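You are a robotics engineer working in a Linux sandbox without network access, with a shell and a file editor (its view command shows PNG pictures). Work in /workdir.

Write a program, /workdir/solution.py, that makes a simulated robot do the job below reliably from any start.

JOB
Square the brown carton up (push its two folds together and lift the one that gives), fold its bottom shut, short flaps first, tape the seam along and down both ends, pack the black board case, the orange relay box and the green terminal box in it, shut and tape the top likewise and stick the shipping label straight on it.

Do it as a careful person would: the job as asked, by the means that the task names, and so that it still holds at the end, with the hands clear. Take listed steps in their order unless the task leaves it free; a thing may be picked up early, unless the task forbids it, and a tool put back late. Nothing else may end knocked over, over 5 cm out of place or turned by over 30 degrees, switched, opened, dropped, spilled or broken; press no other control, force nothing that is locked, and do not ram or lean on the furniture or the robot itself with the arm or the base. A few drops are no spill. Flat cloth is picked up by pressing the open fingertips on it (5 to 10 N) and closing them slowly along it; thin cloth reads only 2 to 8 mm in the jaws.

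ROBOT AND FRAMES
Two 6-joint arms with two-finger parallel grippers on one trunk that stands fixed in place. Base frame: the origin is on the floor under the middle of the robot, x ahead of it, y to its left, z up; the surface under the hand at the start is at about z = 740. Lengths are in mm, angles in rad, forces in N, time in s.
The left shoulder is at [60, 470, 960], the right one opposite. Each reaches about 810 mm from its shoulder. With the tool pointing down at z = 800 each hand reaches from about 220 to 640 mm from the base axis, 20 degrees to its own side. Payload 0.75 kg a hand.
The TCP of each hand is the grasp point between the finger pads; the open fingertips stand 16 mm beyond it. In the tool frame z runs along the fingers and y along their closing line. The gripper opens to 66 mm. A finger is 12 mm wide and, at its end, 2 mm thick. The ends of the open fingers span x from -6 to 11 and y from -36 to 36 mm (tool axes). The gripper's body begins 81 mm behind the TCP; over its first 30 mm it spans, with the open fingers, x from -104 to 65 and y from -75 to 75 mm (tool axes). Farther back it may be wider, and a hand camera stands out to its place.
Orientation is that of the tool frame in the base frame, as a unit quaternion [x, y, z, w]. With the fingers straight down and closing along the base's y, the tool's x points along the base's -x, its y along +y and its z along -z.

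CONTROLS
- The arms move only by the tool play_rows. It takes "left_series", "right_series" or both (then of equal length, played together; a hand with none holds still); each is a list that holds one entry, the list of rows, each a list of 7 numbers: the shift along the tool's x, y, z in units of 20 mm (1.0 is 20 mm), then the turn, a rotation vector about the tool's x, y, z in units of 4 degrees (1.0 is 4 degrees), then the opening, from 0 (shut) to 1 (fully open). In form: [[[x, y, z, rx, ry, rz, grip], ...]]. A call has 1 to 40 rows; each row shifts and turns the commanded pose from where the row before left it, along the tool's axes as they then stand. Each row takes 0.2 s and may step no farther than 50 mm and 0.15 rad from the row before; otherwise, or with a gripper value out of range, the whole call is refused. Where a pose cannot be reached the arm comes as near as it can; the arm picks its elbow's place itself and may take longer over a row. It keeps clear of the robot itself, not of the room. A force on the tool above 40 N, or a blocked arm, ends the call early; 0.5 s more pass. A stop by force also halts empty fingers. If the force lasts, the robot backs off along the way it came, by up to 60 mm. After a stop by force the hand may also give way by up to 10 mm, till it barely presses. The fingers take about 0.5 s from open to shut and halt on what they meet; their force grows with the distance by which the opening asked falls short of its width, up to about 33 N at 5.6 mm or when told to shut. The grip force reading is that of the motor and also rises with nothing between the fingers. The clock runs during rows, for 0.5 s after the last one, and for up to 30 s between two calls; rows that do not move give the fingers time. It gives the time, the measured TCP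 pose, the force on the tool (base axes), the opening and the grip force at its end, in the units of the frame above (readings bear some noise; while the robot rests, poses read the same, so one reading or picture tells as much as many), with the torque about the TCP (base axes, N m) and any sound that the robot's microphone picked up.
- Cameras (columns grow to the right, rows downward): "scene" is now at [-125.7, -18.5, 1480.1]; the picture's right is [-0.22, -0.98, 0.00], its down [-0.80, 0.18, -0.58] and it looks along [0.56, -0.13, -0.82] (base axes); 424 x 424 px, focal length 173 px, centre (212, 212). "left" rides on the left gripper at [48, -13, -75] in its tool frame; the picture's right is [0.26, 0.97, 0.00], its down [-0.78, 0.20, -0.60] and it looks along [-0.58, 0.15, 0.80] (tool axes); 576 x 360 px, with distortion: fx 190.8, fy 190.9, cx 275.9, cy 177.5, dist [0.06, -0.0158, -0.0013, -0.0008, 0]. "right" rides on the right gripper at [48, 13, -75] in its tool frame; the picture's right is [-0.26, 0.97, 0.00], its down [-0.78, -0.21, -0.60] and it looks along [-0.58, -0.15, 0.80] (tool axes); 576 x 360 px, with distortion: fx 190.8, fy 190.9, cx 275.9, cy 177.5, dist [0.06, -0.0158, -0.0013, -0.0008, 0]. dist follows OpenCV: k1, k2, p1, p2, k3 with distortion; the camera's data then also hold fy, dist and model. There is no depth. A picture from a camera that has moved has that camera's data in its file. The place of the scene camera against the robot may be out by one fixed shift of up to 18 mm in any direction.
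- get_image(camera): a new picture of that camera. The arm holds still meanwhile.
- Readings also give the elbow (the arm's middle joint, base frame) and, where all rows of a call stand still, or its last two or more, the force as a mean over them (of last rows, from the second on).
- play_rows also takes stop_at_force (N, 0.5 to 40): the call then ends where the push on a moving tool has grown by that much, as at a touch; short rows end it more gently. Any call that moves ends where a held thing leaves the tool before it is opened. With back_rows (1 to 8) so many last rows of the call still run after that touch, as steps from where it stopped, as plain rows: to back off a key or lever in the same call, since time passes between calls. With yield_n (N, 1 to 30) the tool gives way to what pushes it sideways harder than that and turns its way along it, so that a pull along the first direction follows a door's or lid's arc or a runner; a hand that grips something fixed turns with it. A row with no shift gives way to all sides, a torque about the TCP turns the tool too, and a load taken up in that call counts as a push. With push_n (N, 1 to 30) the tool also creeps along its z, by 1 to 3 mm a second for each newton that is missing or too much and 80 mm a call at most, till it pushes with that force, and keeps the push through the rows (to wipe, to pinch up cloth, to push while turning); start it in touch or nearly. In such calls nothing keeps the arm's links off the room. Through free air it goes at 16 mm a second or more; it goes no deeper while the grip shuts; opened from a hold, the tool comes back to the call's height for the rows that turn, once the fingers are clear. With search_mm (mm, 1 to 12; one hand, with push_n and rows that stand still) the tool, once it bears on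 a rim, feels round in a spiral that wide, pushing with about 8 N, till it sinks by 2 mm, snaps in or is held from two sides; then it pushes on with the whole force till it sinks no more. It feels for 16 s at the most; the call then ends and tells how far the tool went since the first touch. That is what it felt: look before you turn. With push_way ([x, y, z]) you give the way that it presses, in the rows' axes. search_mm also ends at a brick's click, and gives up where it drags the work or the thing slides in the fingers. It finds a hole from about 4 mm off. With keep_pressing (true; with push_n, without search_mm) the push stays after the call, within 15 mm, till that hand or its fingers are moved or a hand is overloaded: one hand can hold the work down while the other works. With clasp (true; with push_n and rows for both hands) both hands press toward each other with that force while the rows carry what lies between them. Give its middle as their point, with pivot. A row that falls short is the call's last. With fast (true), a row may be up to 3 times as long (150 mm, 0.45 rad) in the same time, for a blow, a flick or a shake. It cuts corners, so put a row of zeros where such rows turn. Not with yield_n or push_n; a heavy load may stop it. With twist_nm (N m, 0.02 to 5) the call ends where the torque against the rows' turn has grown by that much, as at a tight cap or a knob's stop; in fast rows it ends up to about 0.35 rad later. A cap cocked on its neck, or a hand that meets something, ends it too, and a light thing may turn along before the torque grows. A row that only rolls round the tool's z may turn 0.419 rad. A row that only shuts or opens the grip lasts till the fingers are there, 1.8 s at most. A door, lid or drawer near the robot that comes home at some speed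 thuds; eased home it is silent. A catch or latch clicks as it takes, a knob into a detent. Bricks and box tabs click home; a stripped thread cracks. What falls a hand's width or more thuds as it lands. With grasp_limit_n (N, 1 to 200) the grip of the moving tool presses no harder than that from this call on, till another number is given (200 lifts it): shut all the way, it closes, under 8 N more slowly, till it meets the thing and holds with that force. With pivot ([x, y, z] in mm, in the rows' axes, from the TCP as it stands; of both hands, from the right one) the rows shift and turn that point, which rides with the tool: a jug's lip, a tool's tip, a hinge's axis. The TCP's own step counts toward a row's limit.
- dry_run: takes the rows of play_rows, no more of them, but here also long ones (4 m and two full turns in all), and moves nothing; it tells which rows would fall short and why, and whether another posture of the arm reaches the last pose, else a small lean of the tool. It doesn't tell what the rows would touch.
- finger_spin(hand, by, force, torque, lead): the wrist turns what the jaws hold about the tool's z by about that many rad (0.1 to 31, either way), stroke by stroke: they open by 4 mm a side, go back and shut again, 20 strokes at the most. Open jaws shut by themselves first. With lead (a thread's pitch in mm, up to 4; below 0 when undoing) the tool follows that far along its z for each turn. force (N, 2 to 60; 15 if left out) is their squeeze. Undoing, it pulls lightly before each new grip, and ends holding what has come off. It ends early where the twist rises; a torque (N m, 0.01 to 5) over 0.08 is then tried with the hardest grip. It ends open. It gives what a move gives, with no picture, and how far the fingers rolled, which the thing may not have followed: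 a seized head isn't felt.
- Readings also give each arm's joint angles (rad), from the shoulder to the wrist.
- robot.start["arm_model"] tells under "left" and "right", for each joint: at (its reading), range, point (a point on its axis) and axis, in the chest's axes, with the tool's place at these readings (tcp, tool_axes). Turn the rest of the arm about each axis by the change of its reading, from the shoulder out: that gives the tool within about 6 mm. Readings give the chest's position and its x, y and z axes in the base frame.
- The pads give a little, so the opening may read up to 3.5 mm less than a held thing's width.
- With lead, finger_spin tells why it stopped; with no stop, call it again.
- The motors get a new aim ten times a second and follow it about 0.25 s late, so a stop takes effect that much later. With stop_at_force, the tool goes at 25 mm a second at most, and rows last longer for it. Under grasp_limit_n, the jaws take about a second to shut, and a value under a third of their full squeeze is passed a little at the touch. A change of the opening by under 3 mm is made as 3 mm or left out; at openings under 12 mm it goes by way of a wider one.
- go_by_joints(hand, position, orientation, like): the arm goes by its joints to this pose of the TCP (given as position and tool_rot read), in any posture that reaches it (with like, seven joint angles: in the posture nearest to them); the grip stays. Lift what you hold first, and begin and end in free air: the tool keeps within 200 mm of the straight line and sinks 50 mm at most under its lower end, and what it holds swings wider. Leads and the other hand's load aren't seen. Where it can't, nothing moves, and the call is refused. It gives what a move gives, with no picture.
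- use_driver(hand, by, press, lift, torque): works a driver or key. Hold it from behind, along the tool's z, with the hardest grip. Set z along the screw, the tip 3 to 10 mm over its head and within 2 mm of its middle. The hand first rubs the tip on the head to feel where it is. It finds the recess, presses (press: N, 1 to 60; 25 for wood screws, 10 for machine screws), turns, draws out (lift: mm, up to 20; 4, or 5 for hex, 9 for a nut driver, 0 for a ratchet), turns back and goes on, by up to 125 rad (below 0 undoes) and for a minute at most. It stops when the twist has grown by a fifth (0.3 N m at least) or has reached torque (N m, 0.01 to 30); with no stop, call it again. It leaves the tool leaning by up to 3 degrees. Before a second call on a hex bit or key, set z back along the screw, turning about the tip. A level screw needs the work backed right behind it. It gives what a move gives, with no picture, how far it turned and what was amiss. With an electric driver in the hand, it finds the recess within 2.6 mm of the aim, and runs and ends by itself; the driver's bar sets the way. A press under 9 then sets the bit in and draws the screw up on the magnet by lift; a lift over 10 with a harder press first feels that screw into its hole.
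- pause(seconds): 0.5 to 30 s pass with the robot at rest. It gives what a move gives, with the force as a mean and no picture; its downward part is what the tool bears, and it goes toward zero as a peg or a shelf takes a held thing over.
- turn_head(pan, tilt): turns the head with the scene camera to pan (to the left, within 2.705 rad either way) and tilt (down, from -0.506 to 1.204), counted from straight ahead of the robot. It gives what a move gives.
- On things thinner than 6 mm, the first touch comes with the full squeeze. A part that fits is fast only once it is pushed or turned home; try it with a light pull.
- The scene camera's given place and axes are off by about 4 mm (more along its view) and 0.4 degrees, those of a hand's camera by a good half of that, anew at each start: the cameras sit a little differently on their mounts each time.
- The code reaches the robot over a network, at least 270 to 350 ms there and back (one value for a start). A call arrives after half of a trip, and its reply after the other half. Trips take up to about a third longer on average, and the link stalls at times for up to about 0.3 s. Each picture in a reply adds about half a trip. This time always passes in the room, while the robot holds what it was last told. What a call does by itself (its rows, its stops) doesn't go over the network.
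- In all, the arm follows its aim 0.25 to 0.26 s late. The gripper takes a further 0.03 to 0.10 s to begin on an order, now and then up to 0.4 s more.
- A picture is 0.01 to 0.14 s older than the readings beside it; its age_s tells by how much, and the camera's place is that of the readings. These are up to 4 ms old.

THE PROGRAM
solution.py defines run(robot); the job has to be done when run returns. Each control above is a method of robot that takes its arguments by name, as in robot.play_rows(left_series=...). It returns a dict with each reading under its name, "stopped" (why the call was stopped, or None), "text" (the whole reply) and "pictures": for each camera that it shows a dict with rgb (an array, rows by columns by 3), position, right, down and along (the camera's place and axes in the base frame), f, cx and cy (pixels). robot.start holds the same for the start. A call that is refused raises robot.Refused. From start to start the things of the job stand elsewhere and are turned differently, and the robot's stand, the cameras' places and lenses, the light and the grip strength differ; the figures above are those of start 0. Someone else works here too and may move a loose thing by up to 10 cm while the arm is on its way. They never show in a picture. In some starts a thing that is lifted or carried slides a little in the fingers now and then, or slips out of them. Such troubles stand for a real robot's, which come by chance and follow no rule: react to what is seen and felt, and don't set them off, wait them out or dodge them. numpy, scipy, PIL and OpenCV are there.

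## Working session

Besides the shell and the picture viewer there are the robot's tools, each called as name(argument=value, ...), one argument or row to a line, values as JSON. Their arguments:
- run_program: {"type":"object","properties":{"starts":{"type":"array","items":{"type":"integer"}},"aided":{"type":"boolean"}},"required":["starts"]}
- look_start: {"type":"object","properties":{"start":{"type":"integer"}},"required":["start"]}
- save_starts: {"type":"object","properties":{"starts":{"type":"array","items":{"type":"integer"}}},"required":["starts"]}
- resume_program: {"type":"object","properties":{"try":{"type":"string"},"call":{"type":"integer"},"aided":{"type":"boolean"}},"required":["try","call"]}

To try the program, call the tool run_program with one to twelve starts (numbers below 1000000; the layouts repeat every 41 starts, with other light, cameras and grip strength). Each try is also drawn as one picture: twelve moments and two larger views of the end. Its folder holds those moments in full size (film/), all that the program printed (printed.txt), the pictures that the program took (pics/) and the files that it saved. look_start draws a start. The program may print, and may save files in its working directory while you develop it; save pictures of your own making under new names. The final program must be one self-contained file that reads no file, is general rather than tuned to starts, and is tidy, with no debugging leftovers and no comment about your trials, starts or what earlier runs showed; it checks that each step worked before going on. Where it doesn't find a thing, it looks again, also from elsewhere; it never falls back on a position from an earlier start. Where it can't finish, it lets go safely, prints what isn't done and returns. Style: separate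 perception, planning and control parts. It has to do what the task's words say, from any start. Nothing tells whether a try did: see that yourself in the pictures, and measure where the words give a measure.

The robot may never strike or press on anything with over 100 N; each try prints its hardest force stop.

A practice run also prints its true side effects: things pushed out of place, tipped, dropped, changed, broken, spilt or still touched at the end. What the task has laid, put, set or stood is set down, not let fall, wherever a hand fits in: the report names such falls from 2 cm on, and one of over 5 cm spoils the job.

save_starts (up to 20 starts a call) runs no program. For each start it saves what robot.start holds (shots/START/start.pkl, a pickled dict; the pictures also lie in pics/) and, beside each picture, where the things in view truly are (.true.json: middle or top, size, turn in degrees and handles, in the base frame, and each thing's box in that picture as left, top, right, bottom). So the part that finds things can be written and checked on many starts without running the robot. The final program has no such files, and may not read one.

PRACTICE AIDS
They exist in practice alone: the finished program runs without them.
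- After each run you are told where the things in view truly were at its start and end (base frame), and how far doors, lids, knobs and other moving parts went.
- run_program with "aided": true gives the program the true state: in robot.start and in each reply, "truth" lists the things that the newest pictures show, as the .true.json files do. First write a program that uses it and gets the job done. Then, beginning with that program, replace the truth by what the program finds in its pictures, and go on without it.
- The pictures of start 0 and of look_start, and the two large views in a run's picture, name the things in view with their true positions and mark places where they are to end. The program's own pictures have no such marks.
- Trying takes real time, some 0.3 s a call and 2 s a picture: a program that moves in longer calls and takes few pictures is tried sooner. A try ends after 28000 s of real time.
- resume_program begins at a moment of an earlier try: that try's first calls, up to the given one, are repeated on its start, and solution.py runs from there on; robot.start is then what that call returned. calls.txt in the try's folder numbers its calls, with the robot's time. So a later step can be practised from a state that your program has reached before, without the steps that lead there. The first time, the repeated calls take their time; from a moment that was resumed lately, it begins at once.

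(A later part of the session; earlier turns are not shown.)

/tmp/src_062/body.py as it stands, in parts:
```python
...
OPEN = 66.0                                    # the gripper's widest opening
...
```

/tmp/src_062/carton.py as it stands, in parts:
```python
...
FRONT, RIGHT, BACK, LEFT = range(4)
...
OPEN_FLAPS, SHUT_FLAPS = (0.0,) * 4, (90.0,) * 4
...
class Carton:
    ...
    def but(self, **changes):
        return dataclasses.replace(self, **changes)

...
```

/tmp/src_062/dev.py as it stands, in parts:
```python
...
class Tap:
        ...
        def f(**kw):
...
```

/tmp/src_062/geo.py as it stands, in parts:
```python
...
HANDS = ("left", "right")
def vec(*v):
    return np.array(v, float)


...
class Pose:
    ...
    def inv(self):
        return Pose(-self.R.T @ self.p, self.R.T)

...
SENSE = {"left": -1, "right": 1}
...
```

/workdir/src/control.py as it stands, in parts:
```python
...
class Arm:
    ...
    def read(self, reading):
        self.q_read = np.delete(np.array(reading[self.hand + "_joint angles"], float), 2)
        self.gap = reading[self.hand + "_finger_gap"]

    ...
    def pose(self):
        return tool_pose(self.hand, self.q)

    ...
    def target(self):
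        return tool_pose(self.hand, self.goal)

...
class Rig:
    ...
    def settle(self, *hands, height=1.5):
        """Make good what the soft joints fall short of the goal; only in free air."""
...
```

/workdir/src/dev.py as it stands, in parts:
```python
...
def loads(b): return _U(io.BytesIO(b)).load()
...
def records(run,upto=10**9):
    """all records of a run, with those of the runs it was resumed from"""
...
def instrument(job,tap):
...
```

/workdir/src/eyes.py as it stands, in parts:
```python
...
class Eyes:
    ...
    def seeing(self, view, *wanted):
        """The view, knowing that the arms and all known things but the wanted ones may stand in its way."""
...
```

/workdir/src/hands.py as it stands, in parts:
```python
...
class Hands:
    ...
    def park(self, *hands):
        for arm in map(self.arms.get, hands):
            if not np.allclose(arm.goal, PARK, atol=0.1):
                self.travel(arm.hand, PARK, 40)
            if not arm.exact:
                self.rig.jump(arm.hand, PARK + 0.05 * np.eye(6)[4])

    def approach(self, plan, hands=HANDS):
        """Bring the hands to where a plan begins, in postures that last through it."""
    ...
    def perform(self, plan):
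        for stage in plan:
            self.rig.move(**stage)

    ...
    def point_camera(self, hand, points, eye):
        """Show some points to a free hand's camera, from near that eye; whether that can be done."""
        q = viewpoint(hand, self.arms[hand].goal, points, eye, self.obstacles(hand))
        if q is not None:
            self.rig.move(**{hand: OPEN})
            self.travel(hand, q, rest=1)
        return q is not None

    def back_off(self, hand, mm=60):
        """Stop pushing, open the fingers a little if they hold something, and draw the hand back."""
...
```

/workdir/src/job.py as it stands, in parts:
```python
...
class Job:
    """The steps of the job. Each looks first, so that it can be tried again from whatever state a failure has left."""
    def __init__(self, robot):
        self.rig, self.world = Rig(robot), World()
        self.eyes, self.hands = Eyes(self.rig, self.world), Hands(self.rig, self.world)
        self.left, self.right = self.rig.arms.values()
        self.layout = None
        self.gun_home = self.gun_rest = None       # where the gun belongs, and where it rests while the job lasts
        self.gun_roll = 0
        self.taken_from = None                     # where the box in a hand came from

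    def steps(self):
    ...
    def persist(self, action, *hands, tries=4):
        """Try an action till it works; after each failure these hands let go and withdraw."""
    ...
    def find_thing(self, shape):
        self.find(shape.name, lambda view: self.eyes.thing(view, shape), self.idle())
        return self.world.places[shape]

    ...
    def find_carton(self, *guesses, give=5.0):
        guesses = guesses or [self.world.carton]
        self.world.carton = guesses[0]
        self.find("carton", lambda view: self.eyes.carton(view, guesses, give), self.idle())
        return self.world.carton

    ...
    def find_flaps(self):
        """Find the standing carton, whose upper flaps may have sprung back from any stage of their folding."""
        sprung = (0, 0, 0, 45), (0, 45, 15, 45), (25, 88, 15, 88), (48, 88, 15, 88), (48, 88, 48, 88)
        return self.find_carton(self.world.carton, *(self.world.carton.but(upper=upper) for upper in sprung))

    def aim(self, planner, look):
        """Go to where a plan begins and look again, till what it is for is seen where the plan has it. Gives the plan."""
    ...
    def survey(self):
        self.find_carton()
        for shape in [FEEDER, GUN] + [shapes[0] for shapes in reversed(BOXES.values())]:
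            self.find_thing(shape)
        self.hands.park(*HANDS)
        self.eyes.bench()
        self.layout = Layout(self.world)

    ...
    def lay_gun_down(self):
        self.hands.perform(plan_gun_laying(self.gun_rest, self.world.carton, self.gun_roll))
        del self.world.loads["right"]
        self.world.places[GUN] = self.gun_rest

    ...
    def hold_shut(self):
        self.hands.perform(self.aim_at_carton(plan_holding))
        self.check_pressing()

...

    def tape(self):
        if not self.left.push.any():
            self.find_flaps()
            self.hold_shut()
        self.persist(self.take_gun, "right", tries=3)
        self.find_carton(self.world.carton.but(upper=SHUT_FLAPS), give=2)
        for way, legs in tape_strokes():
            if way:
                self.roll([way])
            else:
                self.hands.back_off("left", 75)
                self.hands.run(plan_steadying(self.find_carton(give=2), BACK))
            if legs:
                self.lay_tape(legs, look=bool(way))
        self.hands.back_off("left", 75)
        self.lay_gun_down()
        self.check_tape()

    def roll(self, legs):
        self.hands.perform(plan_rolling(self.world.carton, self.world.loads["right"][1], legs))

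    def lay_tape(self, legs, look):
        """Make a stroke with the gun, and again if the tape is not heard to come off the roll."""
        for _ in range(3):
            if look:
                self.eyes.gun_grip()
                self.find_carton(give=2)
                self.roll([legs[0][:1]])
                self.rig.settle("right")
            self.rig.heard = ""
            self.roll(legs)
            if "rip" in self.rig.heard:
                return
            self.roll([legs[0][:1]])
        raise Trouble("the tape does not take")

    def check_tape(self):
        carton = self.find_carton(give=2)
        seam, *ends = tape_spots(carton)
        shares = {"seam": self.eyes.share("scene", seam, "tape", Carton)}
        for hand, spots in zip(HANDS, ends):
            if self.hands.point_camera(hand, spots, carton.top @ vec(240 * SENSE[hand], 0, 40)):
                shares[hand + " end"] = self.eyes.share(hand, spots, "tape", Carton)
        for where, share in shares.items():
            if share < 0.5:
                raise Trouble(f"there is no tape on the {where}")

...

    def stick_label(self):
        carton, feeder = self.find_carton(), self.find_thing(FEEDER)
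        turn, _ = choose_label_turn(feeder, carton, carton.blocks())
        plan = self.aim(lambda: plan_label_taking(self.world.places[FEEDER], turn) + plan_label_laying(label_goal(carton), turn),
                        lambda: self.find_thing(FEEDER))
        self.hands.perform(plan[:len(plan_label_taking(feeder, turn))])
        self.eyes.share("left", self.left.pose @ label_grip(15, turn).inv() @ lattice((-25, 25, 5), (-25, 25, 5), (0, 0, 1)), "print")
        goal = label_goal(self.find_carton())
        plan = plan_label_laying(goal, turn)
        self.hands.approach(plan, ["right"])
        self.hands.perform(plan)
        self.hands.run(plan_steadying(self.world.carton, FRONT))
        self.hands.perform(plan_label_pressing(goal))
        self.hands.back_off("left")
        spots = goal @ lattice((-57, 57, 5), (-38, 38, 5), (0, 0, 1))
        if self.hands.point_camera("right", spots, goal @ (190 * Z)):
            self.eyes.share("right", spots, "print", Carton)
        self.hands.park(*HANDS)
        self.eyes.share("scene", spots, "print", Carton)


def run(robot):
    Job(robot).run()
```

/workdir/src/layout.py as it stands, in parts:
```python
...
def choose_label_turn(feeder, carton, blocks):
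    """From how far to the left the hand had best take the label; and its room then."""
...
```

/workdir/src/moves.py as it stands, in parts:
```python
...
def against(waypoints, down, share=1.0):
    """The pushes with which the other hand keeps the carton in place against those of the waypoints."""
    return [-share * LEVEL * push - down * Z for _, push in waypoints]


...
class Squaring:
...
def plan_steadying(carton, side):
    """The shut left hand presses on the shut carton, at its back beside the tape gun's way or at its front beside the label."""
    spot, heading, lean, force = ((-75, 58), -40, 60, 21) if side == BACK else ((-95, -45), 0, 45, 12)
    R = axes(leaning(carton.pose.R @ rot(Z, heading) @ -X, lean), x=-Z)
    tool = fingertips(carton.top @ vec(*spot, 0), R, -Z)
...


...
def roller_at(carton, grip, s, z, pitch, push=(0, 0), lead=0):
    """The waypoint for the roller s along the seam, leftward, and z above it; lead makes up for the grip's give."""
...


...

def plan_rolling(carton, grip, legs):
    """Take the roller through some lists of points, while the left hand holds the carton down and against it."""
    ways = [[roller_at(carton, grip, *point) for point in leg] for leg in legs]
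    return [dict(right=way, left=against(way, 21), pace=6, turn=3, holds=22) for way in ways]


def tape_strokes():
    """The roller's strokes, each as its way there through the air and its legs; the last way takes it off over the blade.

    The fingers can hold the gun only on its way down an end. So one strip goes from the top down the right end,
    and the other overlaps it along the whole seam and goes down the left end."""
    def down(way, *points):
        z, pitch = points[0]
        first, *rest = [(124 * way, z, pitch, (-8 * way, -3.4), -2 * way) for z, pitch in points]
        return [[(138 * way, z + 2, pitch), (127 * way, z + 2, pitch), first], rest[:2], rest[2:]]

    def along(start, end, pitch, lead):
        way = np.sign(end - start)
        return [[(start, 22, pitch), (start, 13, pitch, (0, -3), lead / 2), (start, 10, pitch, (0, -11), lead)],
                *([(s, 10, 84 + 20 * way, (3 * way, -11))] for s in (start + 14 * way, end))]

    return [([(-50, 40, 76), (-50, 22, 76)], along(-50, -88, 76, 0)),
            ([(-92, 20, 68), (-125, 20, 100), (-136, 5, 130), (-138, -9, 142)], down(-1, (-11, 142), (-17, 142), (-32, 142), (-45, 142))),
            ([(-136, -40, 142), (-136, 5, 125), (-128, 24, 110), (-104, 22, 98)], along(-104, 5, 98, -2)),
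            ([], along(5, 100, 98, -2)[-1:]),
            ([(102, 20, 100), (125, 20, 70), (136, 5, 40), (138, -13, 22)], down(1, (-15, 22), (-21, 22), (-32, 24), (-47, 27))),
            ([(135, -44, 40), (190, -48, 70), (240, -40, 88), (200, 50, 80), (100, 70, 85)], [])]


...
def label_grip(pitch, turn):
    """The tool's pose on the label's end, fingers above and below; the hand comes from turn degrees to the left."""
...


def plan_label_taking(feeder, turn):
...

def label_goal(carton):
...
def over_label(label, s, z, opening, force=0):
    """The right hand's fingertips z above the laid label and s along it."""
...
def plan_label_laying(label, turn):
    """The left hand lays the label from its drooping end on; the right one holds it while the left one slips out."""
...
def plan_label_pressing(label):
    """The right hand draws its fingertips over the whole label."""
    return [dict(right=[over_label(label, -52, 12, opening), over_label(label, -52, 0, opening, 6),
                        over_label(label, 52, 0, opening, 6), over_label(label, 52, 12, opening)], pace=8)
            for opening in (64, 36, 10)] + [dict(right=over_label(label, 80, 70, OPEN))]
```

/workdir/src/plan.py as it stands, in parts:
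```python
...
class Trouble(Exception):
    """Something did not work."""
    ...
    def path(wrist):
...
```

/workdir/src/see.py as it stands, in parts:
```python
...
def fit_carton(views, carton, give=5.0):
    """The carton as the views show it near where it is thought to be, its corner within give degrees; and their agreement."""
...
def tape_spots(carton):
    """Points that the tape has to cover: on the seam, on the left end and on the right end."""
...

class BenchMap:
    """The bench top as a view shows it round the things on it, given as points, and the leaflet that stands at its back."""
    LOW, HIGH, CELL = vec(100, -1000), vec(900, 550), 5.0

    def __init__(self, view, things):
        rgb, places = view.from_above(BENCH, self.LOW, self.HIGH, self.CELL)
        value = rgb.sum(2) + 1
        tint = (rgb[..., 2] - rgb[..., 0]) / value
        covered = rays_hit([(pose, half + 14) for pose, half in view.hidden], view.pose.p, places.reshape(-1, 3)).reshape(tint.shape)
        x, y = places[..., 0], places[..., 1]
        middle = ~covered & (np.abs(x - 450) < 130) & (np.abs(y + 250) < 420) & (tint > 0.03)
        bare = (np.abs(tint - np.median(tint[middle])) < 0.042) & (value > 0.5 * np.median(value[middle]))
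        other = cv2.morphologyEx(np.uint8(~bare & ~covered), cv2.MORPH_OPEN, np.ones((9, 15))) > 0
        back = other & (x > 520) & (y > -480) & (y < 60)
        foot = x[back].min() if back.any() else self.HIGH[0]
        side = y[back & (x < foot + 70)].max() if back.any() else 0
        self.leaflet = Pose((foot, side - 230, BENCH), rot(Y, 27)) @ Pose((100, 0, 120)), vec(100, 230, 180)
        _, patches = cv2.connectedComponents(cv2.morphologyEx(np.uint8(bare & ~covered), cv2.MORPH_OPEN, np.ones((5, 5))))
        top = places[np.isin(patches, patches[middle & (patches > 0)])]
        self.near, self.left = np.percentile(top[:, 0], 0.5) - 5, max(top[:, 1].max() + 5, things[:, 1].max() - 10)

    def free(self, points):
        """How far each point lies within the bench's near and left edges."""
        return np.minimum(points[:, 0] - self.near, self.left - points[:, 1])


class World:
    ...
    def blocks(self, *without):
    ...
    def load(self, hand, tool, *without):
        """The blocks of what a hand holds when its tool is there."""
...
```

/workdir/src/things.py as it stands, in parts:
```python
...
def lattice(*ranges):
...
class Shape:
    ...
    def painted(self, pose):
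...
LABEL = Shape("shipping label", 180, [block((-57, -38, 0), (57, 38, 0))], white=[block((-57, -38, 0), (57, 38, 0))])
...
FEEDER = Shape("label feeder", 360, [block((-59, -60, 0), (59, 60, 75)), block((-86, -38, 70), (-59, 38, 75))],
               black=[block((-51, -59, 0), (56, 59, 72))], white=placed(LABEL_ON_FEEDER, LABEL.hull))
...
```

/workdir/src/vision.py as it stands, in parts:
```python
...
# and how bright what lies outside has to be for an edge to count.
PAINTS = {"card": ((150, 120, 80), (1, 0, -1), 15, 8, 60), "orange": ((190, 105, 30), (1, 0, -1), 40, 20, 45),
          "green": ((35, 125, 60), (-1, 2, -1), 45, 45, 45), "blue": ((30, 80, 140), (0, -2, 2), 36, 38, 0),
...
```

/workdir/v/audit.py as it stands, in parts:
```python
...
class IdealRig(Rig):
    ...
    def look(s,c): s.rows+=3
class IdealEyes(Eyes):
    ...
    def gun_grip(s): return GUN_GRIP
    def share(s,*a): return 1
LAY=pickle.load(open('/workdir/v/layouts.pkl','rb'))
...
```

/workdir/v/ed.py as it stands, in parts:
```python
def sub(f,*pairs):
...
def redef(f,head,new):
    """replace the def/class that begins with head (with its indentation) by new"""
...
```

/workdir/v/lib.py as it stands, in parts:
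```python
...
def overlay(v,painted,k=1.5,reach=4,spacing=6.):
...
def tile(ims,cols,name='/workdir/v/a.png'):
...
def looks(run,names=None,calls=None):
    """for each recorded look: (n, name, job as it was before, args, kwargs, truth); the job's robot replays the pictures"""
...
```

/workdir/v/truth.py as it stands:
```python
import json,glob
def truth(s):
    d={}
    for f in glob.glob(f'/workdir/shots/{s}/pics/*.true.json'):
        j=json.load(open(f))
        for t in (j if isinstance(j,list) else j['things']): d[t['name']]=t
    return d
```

```bash
cd /workdir && cat > /tmp/t5.py <<'EOF'
exec(open('/workdir/v/lib.py').read())
G=pickle.load(open('/tmp/gains.pkl','rb')); worst=[]
for s in (1,2,3,5,8,13,14,19,25,27):
    run='065_start%d'%s; A=[]
    for i,(n,name,job,a,k,N) in enumerate(looks(run,('carton',))):
        if a[0].camera!='scene' or i>45: continue
        c=job.after.carton; v=job.eyes.seeing(a[0],Carton); a0=fit_carton([v],c,2)[1]
        g=G[run,'scene']; v.rgb=np.minimum(v.rgb*g,255*g.min()).astype(np.float32); f,a1=fit_carton([v],c,2); A.append((a0,a1,n))
        if a1<.7: worst.append((a1,s,n,overlay(v,f.painted(),.8)))
    A=np.array(A); print(s,np.round(g,2).tolist(),'min/med before %.2f %.2f after %.2f %.2f'%(A[:,0].min(),np.median(A[:,0]),A[:,1].min(),np.median(A[:,1])),[int(x) for x in A[A[:,1]<.68,2]])
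worst.sort(key=lambda w:w[0]); W=[]; 
for w in worst:
    if sum(x[1]==w[1] for x in W)<2: W.append(w)
print([(round(w[0],2),)+w[1:3] for w in W[:6]]); tile([w[3] for w in W[:6]],3)
EOF
time python3 /tmp/t5.py
```

```text
1 [0.88, 0.96, 1.03] min/med before 0.75 0.92 after 0.79 0.94 []
2 [0.98, 0.92, 0.92] min/med before 0.76 0.94 after 0.75 0.94 []
3 [0.83, 0.87, 0.9] min/med before 0.44 0.67 after 0.55 0.73 [230, 262, 263, 277, 281, 317, 318, 386, 419, 420, 434, 477, 478]
5 [1.18, 1.1, 1.04] min/med before 0.82 0.94 after 0.73 0.92 []
8 [0.97, 0.96, 0.97] min/med before 0.81 0.96 after 0.81 0.96 []
13 [1.01, 1.0, 1.01] min/med before 0.77 0.96 after 0.76 0.95 []
14 [0.96, 1.03, 1.05] min/med before 0.65 0.86 after 0.68 0.91 []
19 [1.11, 1.1, 1.17] min/med before 0.63 0.87 after 0.64 0.89 [254, 341]
25 [0.9, 0.87, 0.86] min/med before 0.75 0.89 after 0.63 0.84 [274, 285]
27 [0.99, 0.96, 0.99] min/med before 0.74 0.96 after 0.74 0.96 []
[(np.float64(0.55), 3, 263), (np.float64(0.55), 3, 262), (np.float64(0.63), 25, 274), (np.float64(0.64), 19, 341), (np.float64(0.65), 19, 254), (np.float64(0.68), 25, 285)]
real	2m22.808s
user	2m18.441s
sys	0m0.901s
```

View /workdir/v/a.png

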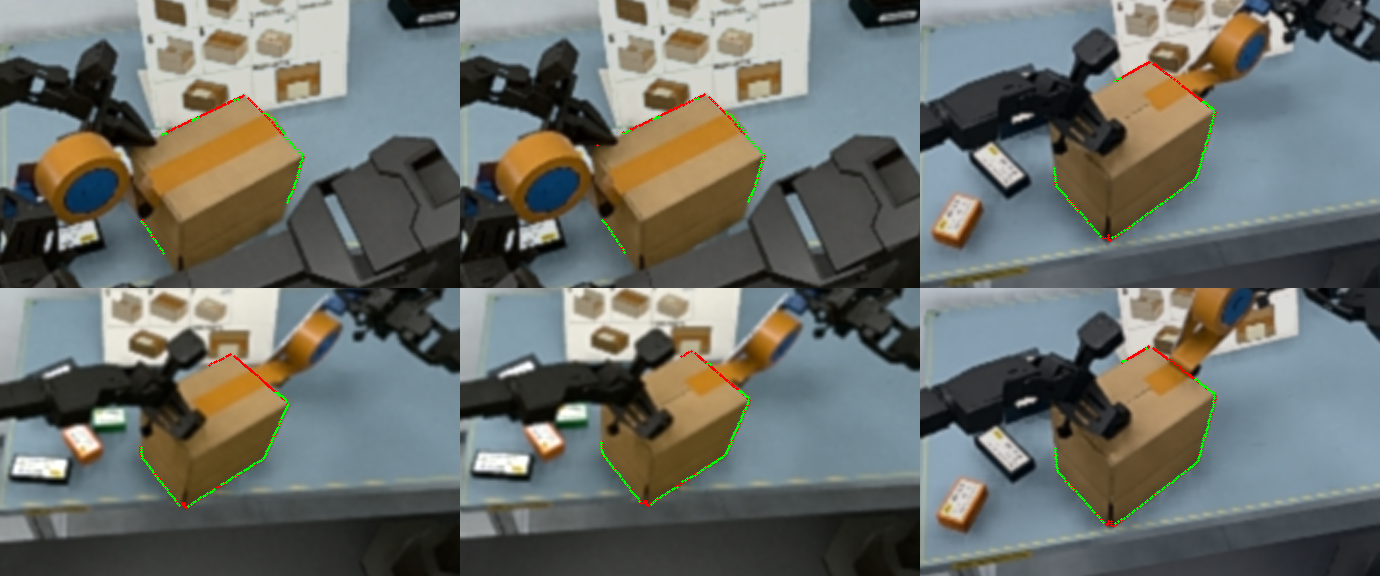

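```bash
cd /workdir && sed -i 's/"card": ((150, 120, 80), (1, 0, -1), 15, 8, 60)/"card": ((150, 120, 80), (1, 0, -1.2), 10, 2, 60)/' src/vision.py && sed -i 's/for s in (1,2,3,5,8,13,14,19,25,27):/for s in map(int,sys.argv[1:]):/' /tmp/t5.py && (python3 /tmp/t5.py 1 3 5 19 & python3 /tmp/t5.py 25 14 2 13; wait) | grep -v '^\['
cat > /tmp/t6.py <<'EOF'
exec(open('/workdir/v/lib.py').read())
for s in sys.argv[1:]:
    run='065_start'+s; old={}
    for r in records(run,60):
        if r[0]=='start': st=r[2]
        if r[0]=='call': old[r[1]]=r[2:]
    tap=Tap(None,st,old,0); job=Job(tap); instrument(job,tap); L=[]
    log=lambda *a:L.append(' '.join(map(str,a))); c0=calibrate; ag=[]
    def calibrate(*a): r=c0(*a); ag.append(np.percentile(r[2],(15,50)).round(2).tolist()); return r
    try: job.calibrate(); job.survey()
    except SystemExit as e: L.append('*'+str(e))
    calibrate=c0; print=builtins.print
    print(s,ag,*[l for l in L if l[0]=='*'],{k:g.round(2).tolist() for k,g in job.rig.gains.items()},sep='\n  ')
EOF
(python3 /tmp/t6.py 3 > /tmp/o1 & python3 /tmp/t6.py 5 >/tmp/o2; wait); cat /tmp/o1 /tmp/o2; ./lg 65_3 | grep calibrate;  ./lg 65_5 | grep calibrate
```

```text
25 [0.9, 0.87, 0.86] min/med before 0.75 0.91 after 0.75 0.91 []
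14 [0.96, 1.03, 1.05] min/med before 0.80 0.96 after 0.80 0.96 []
2 [0.98, 0.92, 0.92] min/med before 0.75 0.94 after 0.76 0.94 []
13 [1.01, 1.0, 1.01] min/med before 0.76 0.96 after 0.76 0.96 []
1 [0.88, 0.96, 1.03] min/med before 0.79 0.94 after 0.81 0.94 []
3 [0.83, 0.87, 0.9] min/med before 0.72 0.83 after 0.73 0.84 []
5 [1.18, 1.1, 1.04] min/med before 0.81 0.93 after 0.81 0.94 []
19 [1.11, 1.1, 1.17] min/med before 0.72 0.93 after 0.73 0.94 []
3
  []
  *5 flat_carton ly (348 -207 -80) a2 (0 0 0 0)  s0.74 
  *replay: call 16 is get_image, was play_rows
  {'left': [1.0, 1.0, 1.0], 'right': [1.0, 1.0, 1.0], 'scene': [1.0, 1.0, 1.0]}
5
  [[0.93, 0.97]]
  *5 flat_carton ly (477 -57 -126) a2 (0 0 0 0)  s0.88 
  *41 calibrate ly (472 -52 -127) a2 (0 0 0 0) (5 -0 4 7 -23 -8) (-5 2 -0 -9 16 45)(-4 4 6)  5s
  *42 carton ly (473 -52 -126) a1 (0 0 0 -0)  f1.00 
  *43 thing label(623 196 -4)  s0.91 f0.87 
  *44 thing tape(448 -401 9)  s0.43 s0.44 s0.93 f0.92 4s
  *45 thing green(439 200 -0) err(3 -6 -1)  s0.91 f0.62 
  *46 thing orange(343 146 79) err(3 -5 0)  s0.93 f0.81 
  *47 thing black(376 307 -4) err(3 -5 0)  s0.93 f0.53 
  *48 bench near 240 left 375 leaflet (819 -190 802)  
  {'left': [1.11, 1.03, 0.98], 'right': [0.85, 0.81, 0.77], 'scene': [1.19, 1.09, 1.03]}
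*42 calibrate ly (346 -225 -80) a2 (0 0 0 0) (-22 -5 -3 63 14 5) (11 5 -2 -40 -10 1)(14 -4 5) 3s
*41 calibrate ly (472 -52 -127) a2 (0 0 0 0) (4 0 4 7 -23 -8) (-5 2 -1 -9 16 45)(-5 4 5) 3sTraceback (most recent call last):
  File "/tmp/t5.py", line 14, in <module>
    print([(round(w[0],2),)+w[1:3] for w in W[:6]]); tile([w[3] for w in W[:6]],3)
                                                     ~~~~^^^^^^^^^^^^^^^^^^^^^^^^^
  File "<string>", line 22, in tile
ValueError: min() iterable argument is empty
Traceback (most recent call last):
  File "/tmp/t5.py", line 14, in <module>
    print([(round(w[0],2),)+w[1:3] for w in W[:6]]); tile([w[3] for w in W[:6]],3)
                                                     ~~~~^^^^^^^^^^^^^^^^^^^^^^^^^
  File "<string>", line 22, in tile
ValueError: min() iterable argument is empty
```

```bash
cd /workdir && cat > /tmp/e4.py <<'EOF'
import sys; sys.path.insert(0,'/workdir/v')
from ed import *
sub('moves','''(start, 10, pitch, (0, -11), lead)],
                *([(s, 10, 84 + 20 * way, (3 * way, -11))] for s in (start + 14 * way, end))]''',
'''(start, 10, pitch, (0, -12), lead)],
                *([(s, 10, 84 + 20 * way, (3 * way, -12))] for s in np.linspace(start + 14 * way, end, int(abs(end - start) / 40) + 2))]''',
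'''            ([], along(5, 100, 98, -2)[-1:]),''','''            ([], along(-9, 100, 98, -2)),''',
'''    """The roller's strokes, each as its way there through the air and its legs; the last way takes it off over the blade.
''','''    """The roller's strokes, each as its way there through the air and its legs; the last way takes it off over the blade.
''','''and goes down the left end."""''','''and goes down the left end. The stroke that has no way goes on
    from the one before, once the left hand has made room for it."""''')
redef('moves','def plan_rolling(','''
def plan_rolling(carton, grip, legs, rise=0.0):
    """Take the roller through some lists of points, raised by so much, while the left hand holds the carton down and against it."""
    ways = [[roller_at(carton, grip, s, z + rise, *rest) for s, z, *rest in leg] for leg in legs]
    return [dict(right=way, left=against(way, 21), pace=6, turn=3, holds=22) for way in ways]
''')
sub('job','''        self.gun_roll = 0
''','''        self.gun_roll = 0
        self.rise = 0.0                            # how much higher than thought the roller has felt the carton's top to be
''')
redef('job','    def tape(self)','''
    def tape(self):
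        """Tape the seam, and once more if the tape shows gaps."""
        for _ in range(2):
            self.lay_strips()
            cover = self.tape_cover()
            if cover > 0.9:
                return
        if cover < 0.6:
            raise Trouble("the tape does not cover the seam and both ends")

    def lay_strips(self):
        if not self.left.push.any():
            self.find_flaps()
            self.hold_shut()
        self.persist(self.take_gun, "right", tries=3)
        self.find_carton(self.world.carton.but(upper=SHUT_FLAPS), give=2)
        for way, legs in tape_strokes():
            if way:
                self.rise = 0.0
                self.roll([way])
            else:
                self.hands.back_off("left", 75)
                self.hands.run(plan_steadying(self.find_carton(give=2), BACK))
            if legs:
                self.make_stroke(legs, afresh=bool(way))
        self.hands.back_off("left", 75)
        self.lay_gun_down()
''')
redef('job','    def roll(','''
    def roll(self, legs):
        """Take the roller through some legs. Where it presses on the top, the soft arm tells how high that is."""
        for leg in legs:
            self.hands.perform(plan_rolling(self.world.carton, self.world.loads["right"][1], [leg], self.rise))
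            if self.right.push[2] < -4:
                self.rise = np.clip(self.rise + 0.7 * (self.right.pose.p[2] - self.right.target.p[2]), -9, 4)
''')
redef('job','    def lay_tape(','''
    def make_stroke(self, legs, afresh):
        """Make a stroke with the gun, afresh or without setting it down anew; and again if no tape is heard to come off the roll."""
        for _ in range(3):
            if afresh:
                self.eyes.gun_grip()
                self.eyes.carton(self.rig.look("scene"), [self.world.carton], 2)
                self.roll([legs[0][:1]])
                self.rig.settle("right")
            self.rig.heard = ""
            self.roll(legs if afresh else legs[2:])
            if "rip" in self.rig.heard:
                return
            self.roll([legs[0][:1]])
            afresh = True
        raise Trouble("the tape does not take")
''')
redef('job','    def check_tape(','''
    def tape_cover(self):
        """The least share that the tape is seen to cover of the seam and of either end."""
        carton = self.find_carton(give=2)
        seam, *ends = tape_spots(carton)
        shares = [1.0, self.eyes.share("scene", seam, "tape", Carton)]
        for hand, spots in zip(HANDS, ends):
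            if self.hands.point_camera(hand, spots, carton.top @ vec(240 * SENSE[hand], 0, 40)):
                shares.append(self.eyes.share(hand, spots, "tape", Carton))
        return np.nanmin(shares)
''')
EOF
python3 /tmp/e4.py; for s in 1 2 5 8 13 14 19 25 27; do ./lg 65_$s | grep 'share' | awk '{printf "%s %s; ", $3, $5}'; echo; done; ./lg 58 | awk '/^@14/{f=1} f' | grep -E '^\*|^!|label'| cut -c1-170
```

```text
scene 1.0; left 1.0; right 1.0; 
scene 1.0; left 1.0; right 1.0; 
scene 1.0; left 1.0; right 1.0; 
scene 1.0; left 1.0; right 1.0; 
scene 1.0; left 1.0; right 1.0; right 0.8; 
scene 1.0; left 1.0; right 1.0; 
scene 1.0; left 1.0; right 1.0; 
scene 1.0; left 1.0; right 1.0; 
scene 1.0; left 1.0; right 1.0; right 0.93; 
@14 stick the label on (#579, 1413 s, cpu 56)
*580 carton up (397 -158 -61) a89 (90 90 90 90) err(-0 4 -0 0) a90 f0.99
*581 thing label(560 114 -0) err(-1 4 -0) NO s0.50 s0.52
*583 thing label(560 113 -0) s0.89 f0.80
*588 thing label(561 114 -0) err(-0 4 -0) s0.83 f0.78
#592 L(475 113 821) e(-0 1 2)1 |label (535 110 819) y-90 t0
#593 L(436 113 831) e(0 1 0)0 |label (495 111 824) y-90 t9
#594 L(403 114 926) e(-2 1 -3)1 |label (458 113 902) y-91 t31
*595 carton up (397 -158 -61) a89 (90 90 90 90) err(-0 4 -0 -0) a90 f0.99
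#598 R(475 -243 907) e(-2 -1 -2)1 |label (458 112 905) y-91 t30
#601 L(399 -104 917) e(-2 1 -2)0 R(478 -241 911) e(1 1 2)1 |label (426 -152 892) y-152 t31
#602 L(399 -104 891) e(-1 -0 -1)0 |label (426 -152 867) y-152 t31
#603 L(396 -99 873) e(-1 0 -1)0 |label (426 -150 857) y-152 t19
#604 L(395 -95 860) e(-1 0 -0)0 |label (425 -147 850) y-152 t8
#605 L(395 -93 853) e(1 0 4)1 |label (425 -146 847) y-152 t1
#609 L(377 -63 857) e(-1 -0 0)0 |label (424 -144 840) y-152 t0
! The carton is packed, taped and labelled.
#1 L(322 500 1270) e(-2 3 2)1 |black (463 256 753) y63 t0 |carton (386 -93 742) y-72 t0 Lw=2 |green (501 108 755) y-76 t0 |orange (345 115 757) y-28 t0 |label (612 158 81
*5 flat_carton ly (406 -92 -72) a2 (0 0 0 0) s0.84
*42 calibrate ly (386 -92 -71) a2 (0 0 0 0) (-11 0 -0 18 15 -13) (14 2 -1 -26 -11 -2)(1 12 -6) 3s
*43 carton ly (386 -92 -71) a2 (0 0 -0 0) f0.98
*44 thing label(586 154 -165) s0.76 f0.48
*45 thing tape(503 -531 -12) s0.92 f0.55
*46 thing black(460 258 63) err(-3 2 0) s0.95 f0.26
*47 thing orange(345 116 153) err(0 1 1) s0.80 f0.09
*48 thing green(498 110 104) err(-3 2 0) s0.87 f0.49
*49 bench near 280 left 335 leaflet (879 -235 802)
! Traceback (most recent call last):
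 return merit if merit < 0 else min(merit, choose_label_turn(self.world.places[FEEDER], shut, shut.blocks())[1])
 File "solution.py", line 1388, in choose_label_turn
```

```bash
cd /workdir && cat > /tmp/e5.py <<'EOF'
import sys; sys.path.insert(0,'/workdir/v')
from ed import *
redef('job','    def stick_label(','''
    def stick_label(self):
        if not self.label_cover() > 0.4:
            turn = self.take_label()
            plan = plan_label_laying(label_goal(self.find_carton()), turn)
            self.hands.approach(plan, ["right"])
            self.hands.perform(plan)
        self.hands.run(plan_steadying(self.world.carton, FRONT))
        self.hands.run(plan_label_pressing(label_goal(self.world.carton)))
        self.hands.back_off("left")
        if self.label_cover() < 0.6:
            raise Trouble("the label is not on the carton")

    def take_label(self):
        """Draw a label from the feeder. Gives the left hand's turn on it."""
        carton, feeder = self.world.carton, self.find_thing(FEEDER)
        turn, _ = choose_label_turn(feeder, carton, carton.blocks())
        plan = self.aim(lambda: plan_label_taking(self.world.places[FEEDER], turn) + plan_label_laying(label_goal(carton), turn),
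                        lambda: self.find_thing(FEEDER))
        self.hands.perform(plan[:len(plan_label_taking(feeder, turn))])
        if self.eyes.share("left", self.left.pose @ label_grip(15, turn).inv() @ label_spots(0.4), "print") < 0.2:
            raise Trouble("there is no label in the fingers")
        return turn

    def label_cover(self):
        """The share of the label's place on the carton that shows it."""
        self.hands.park(*HANDS)
        return self.eyes.share("scene", label_goal(self.find_carton()) @ label_spots(0.75), "print", Carton)
''')
sub('moves','''    return [dict(right=[over_label(label, -52, 12, opening), over_label(label, -52, 0, opening, 6),
                        over_label(label, 52, 0, opening, 6), over_label(label, 52, 12, opening)], pace=8)
            for opening in (64, 36, 10)] + [dict(right=over_label(label, 80, 70, OPEN))]''',
'''    strokes = [dict(right=[over_label(label, -52, 12, opening), over_label(label, -52, 0, opening, 6),
                           over_label(label, 52, 0, opening, 6), over_label(label, 52, 12, opening)], pace=8) for opening in (64, 36, 10)]
    return [dict(right=over_label(label, 5, 25, 50))] + strokes + [dict(right=over_label(label, 80, 70, OPEN))]''')
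sub('see','''class BenchMap:''','''def label_spots(share):
    """Points on that share of a label's length and width."""
    return LABEL.size * share * lattice((-0.5, 0.5, 9), (-0.5, 0.5, 7), (0, 0, 1))


class BenchMap:''')
EOF
python3 /tmp/e5.py; sed -i 's/def share(s,\*a): return 1/def share(s,cam,pts,paint,*a):\n        if paint=="lit tape": return 1.*(s.world.carton.stance==BOTTOM_UP)\n        if paint=="print" and cam=="scene": s.lab=getattr(s,"lab",-1)+1; return s.lab\n        return 1/' v/audit.py; v/aud 13 2 27 14
```

```text
13 (464 -186 -88) 1296s cpu18 flat(405 -190 -68) work(395 -190 -65) pack(395 -255 -110) Dlr g:R(480 30 90) o:L(500 110 -30) |
2 (406 -92 -72) 1268s cpu16 flat(405 -130 -72) work(385 -170 -65) Dr Gs o:L(360 150 150) Ng:l(500 92 104) |
27 (584 -263 -95) 1300s cpu19 flat(405 -210 -64) work(385 -180 -65) pack(395 -255 -110) Dr o:R(460 50 -150) Dlr g:L(380 70 -120) Dr |
14 (378 -259 12) 1321s cpu16 flat(405 -190 -68) work(385 -180 -65) Dlr Gs o:L(460 30 180) Dlr g:R(540 -30 30) g:R(335 -35 -25) |
```

```bash
cd /workdir && ./mk
```

```text
04:03:18 2676 lines
```

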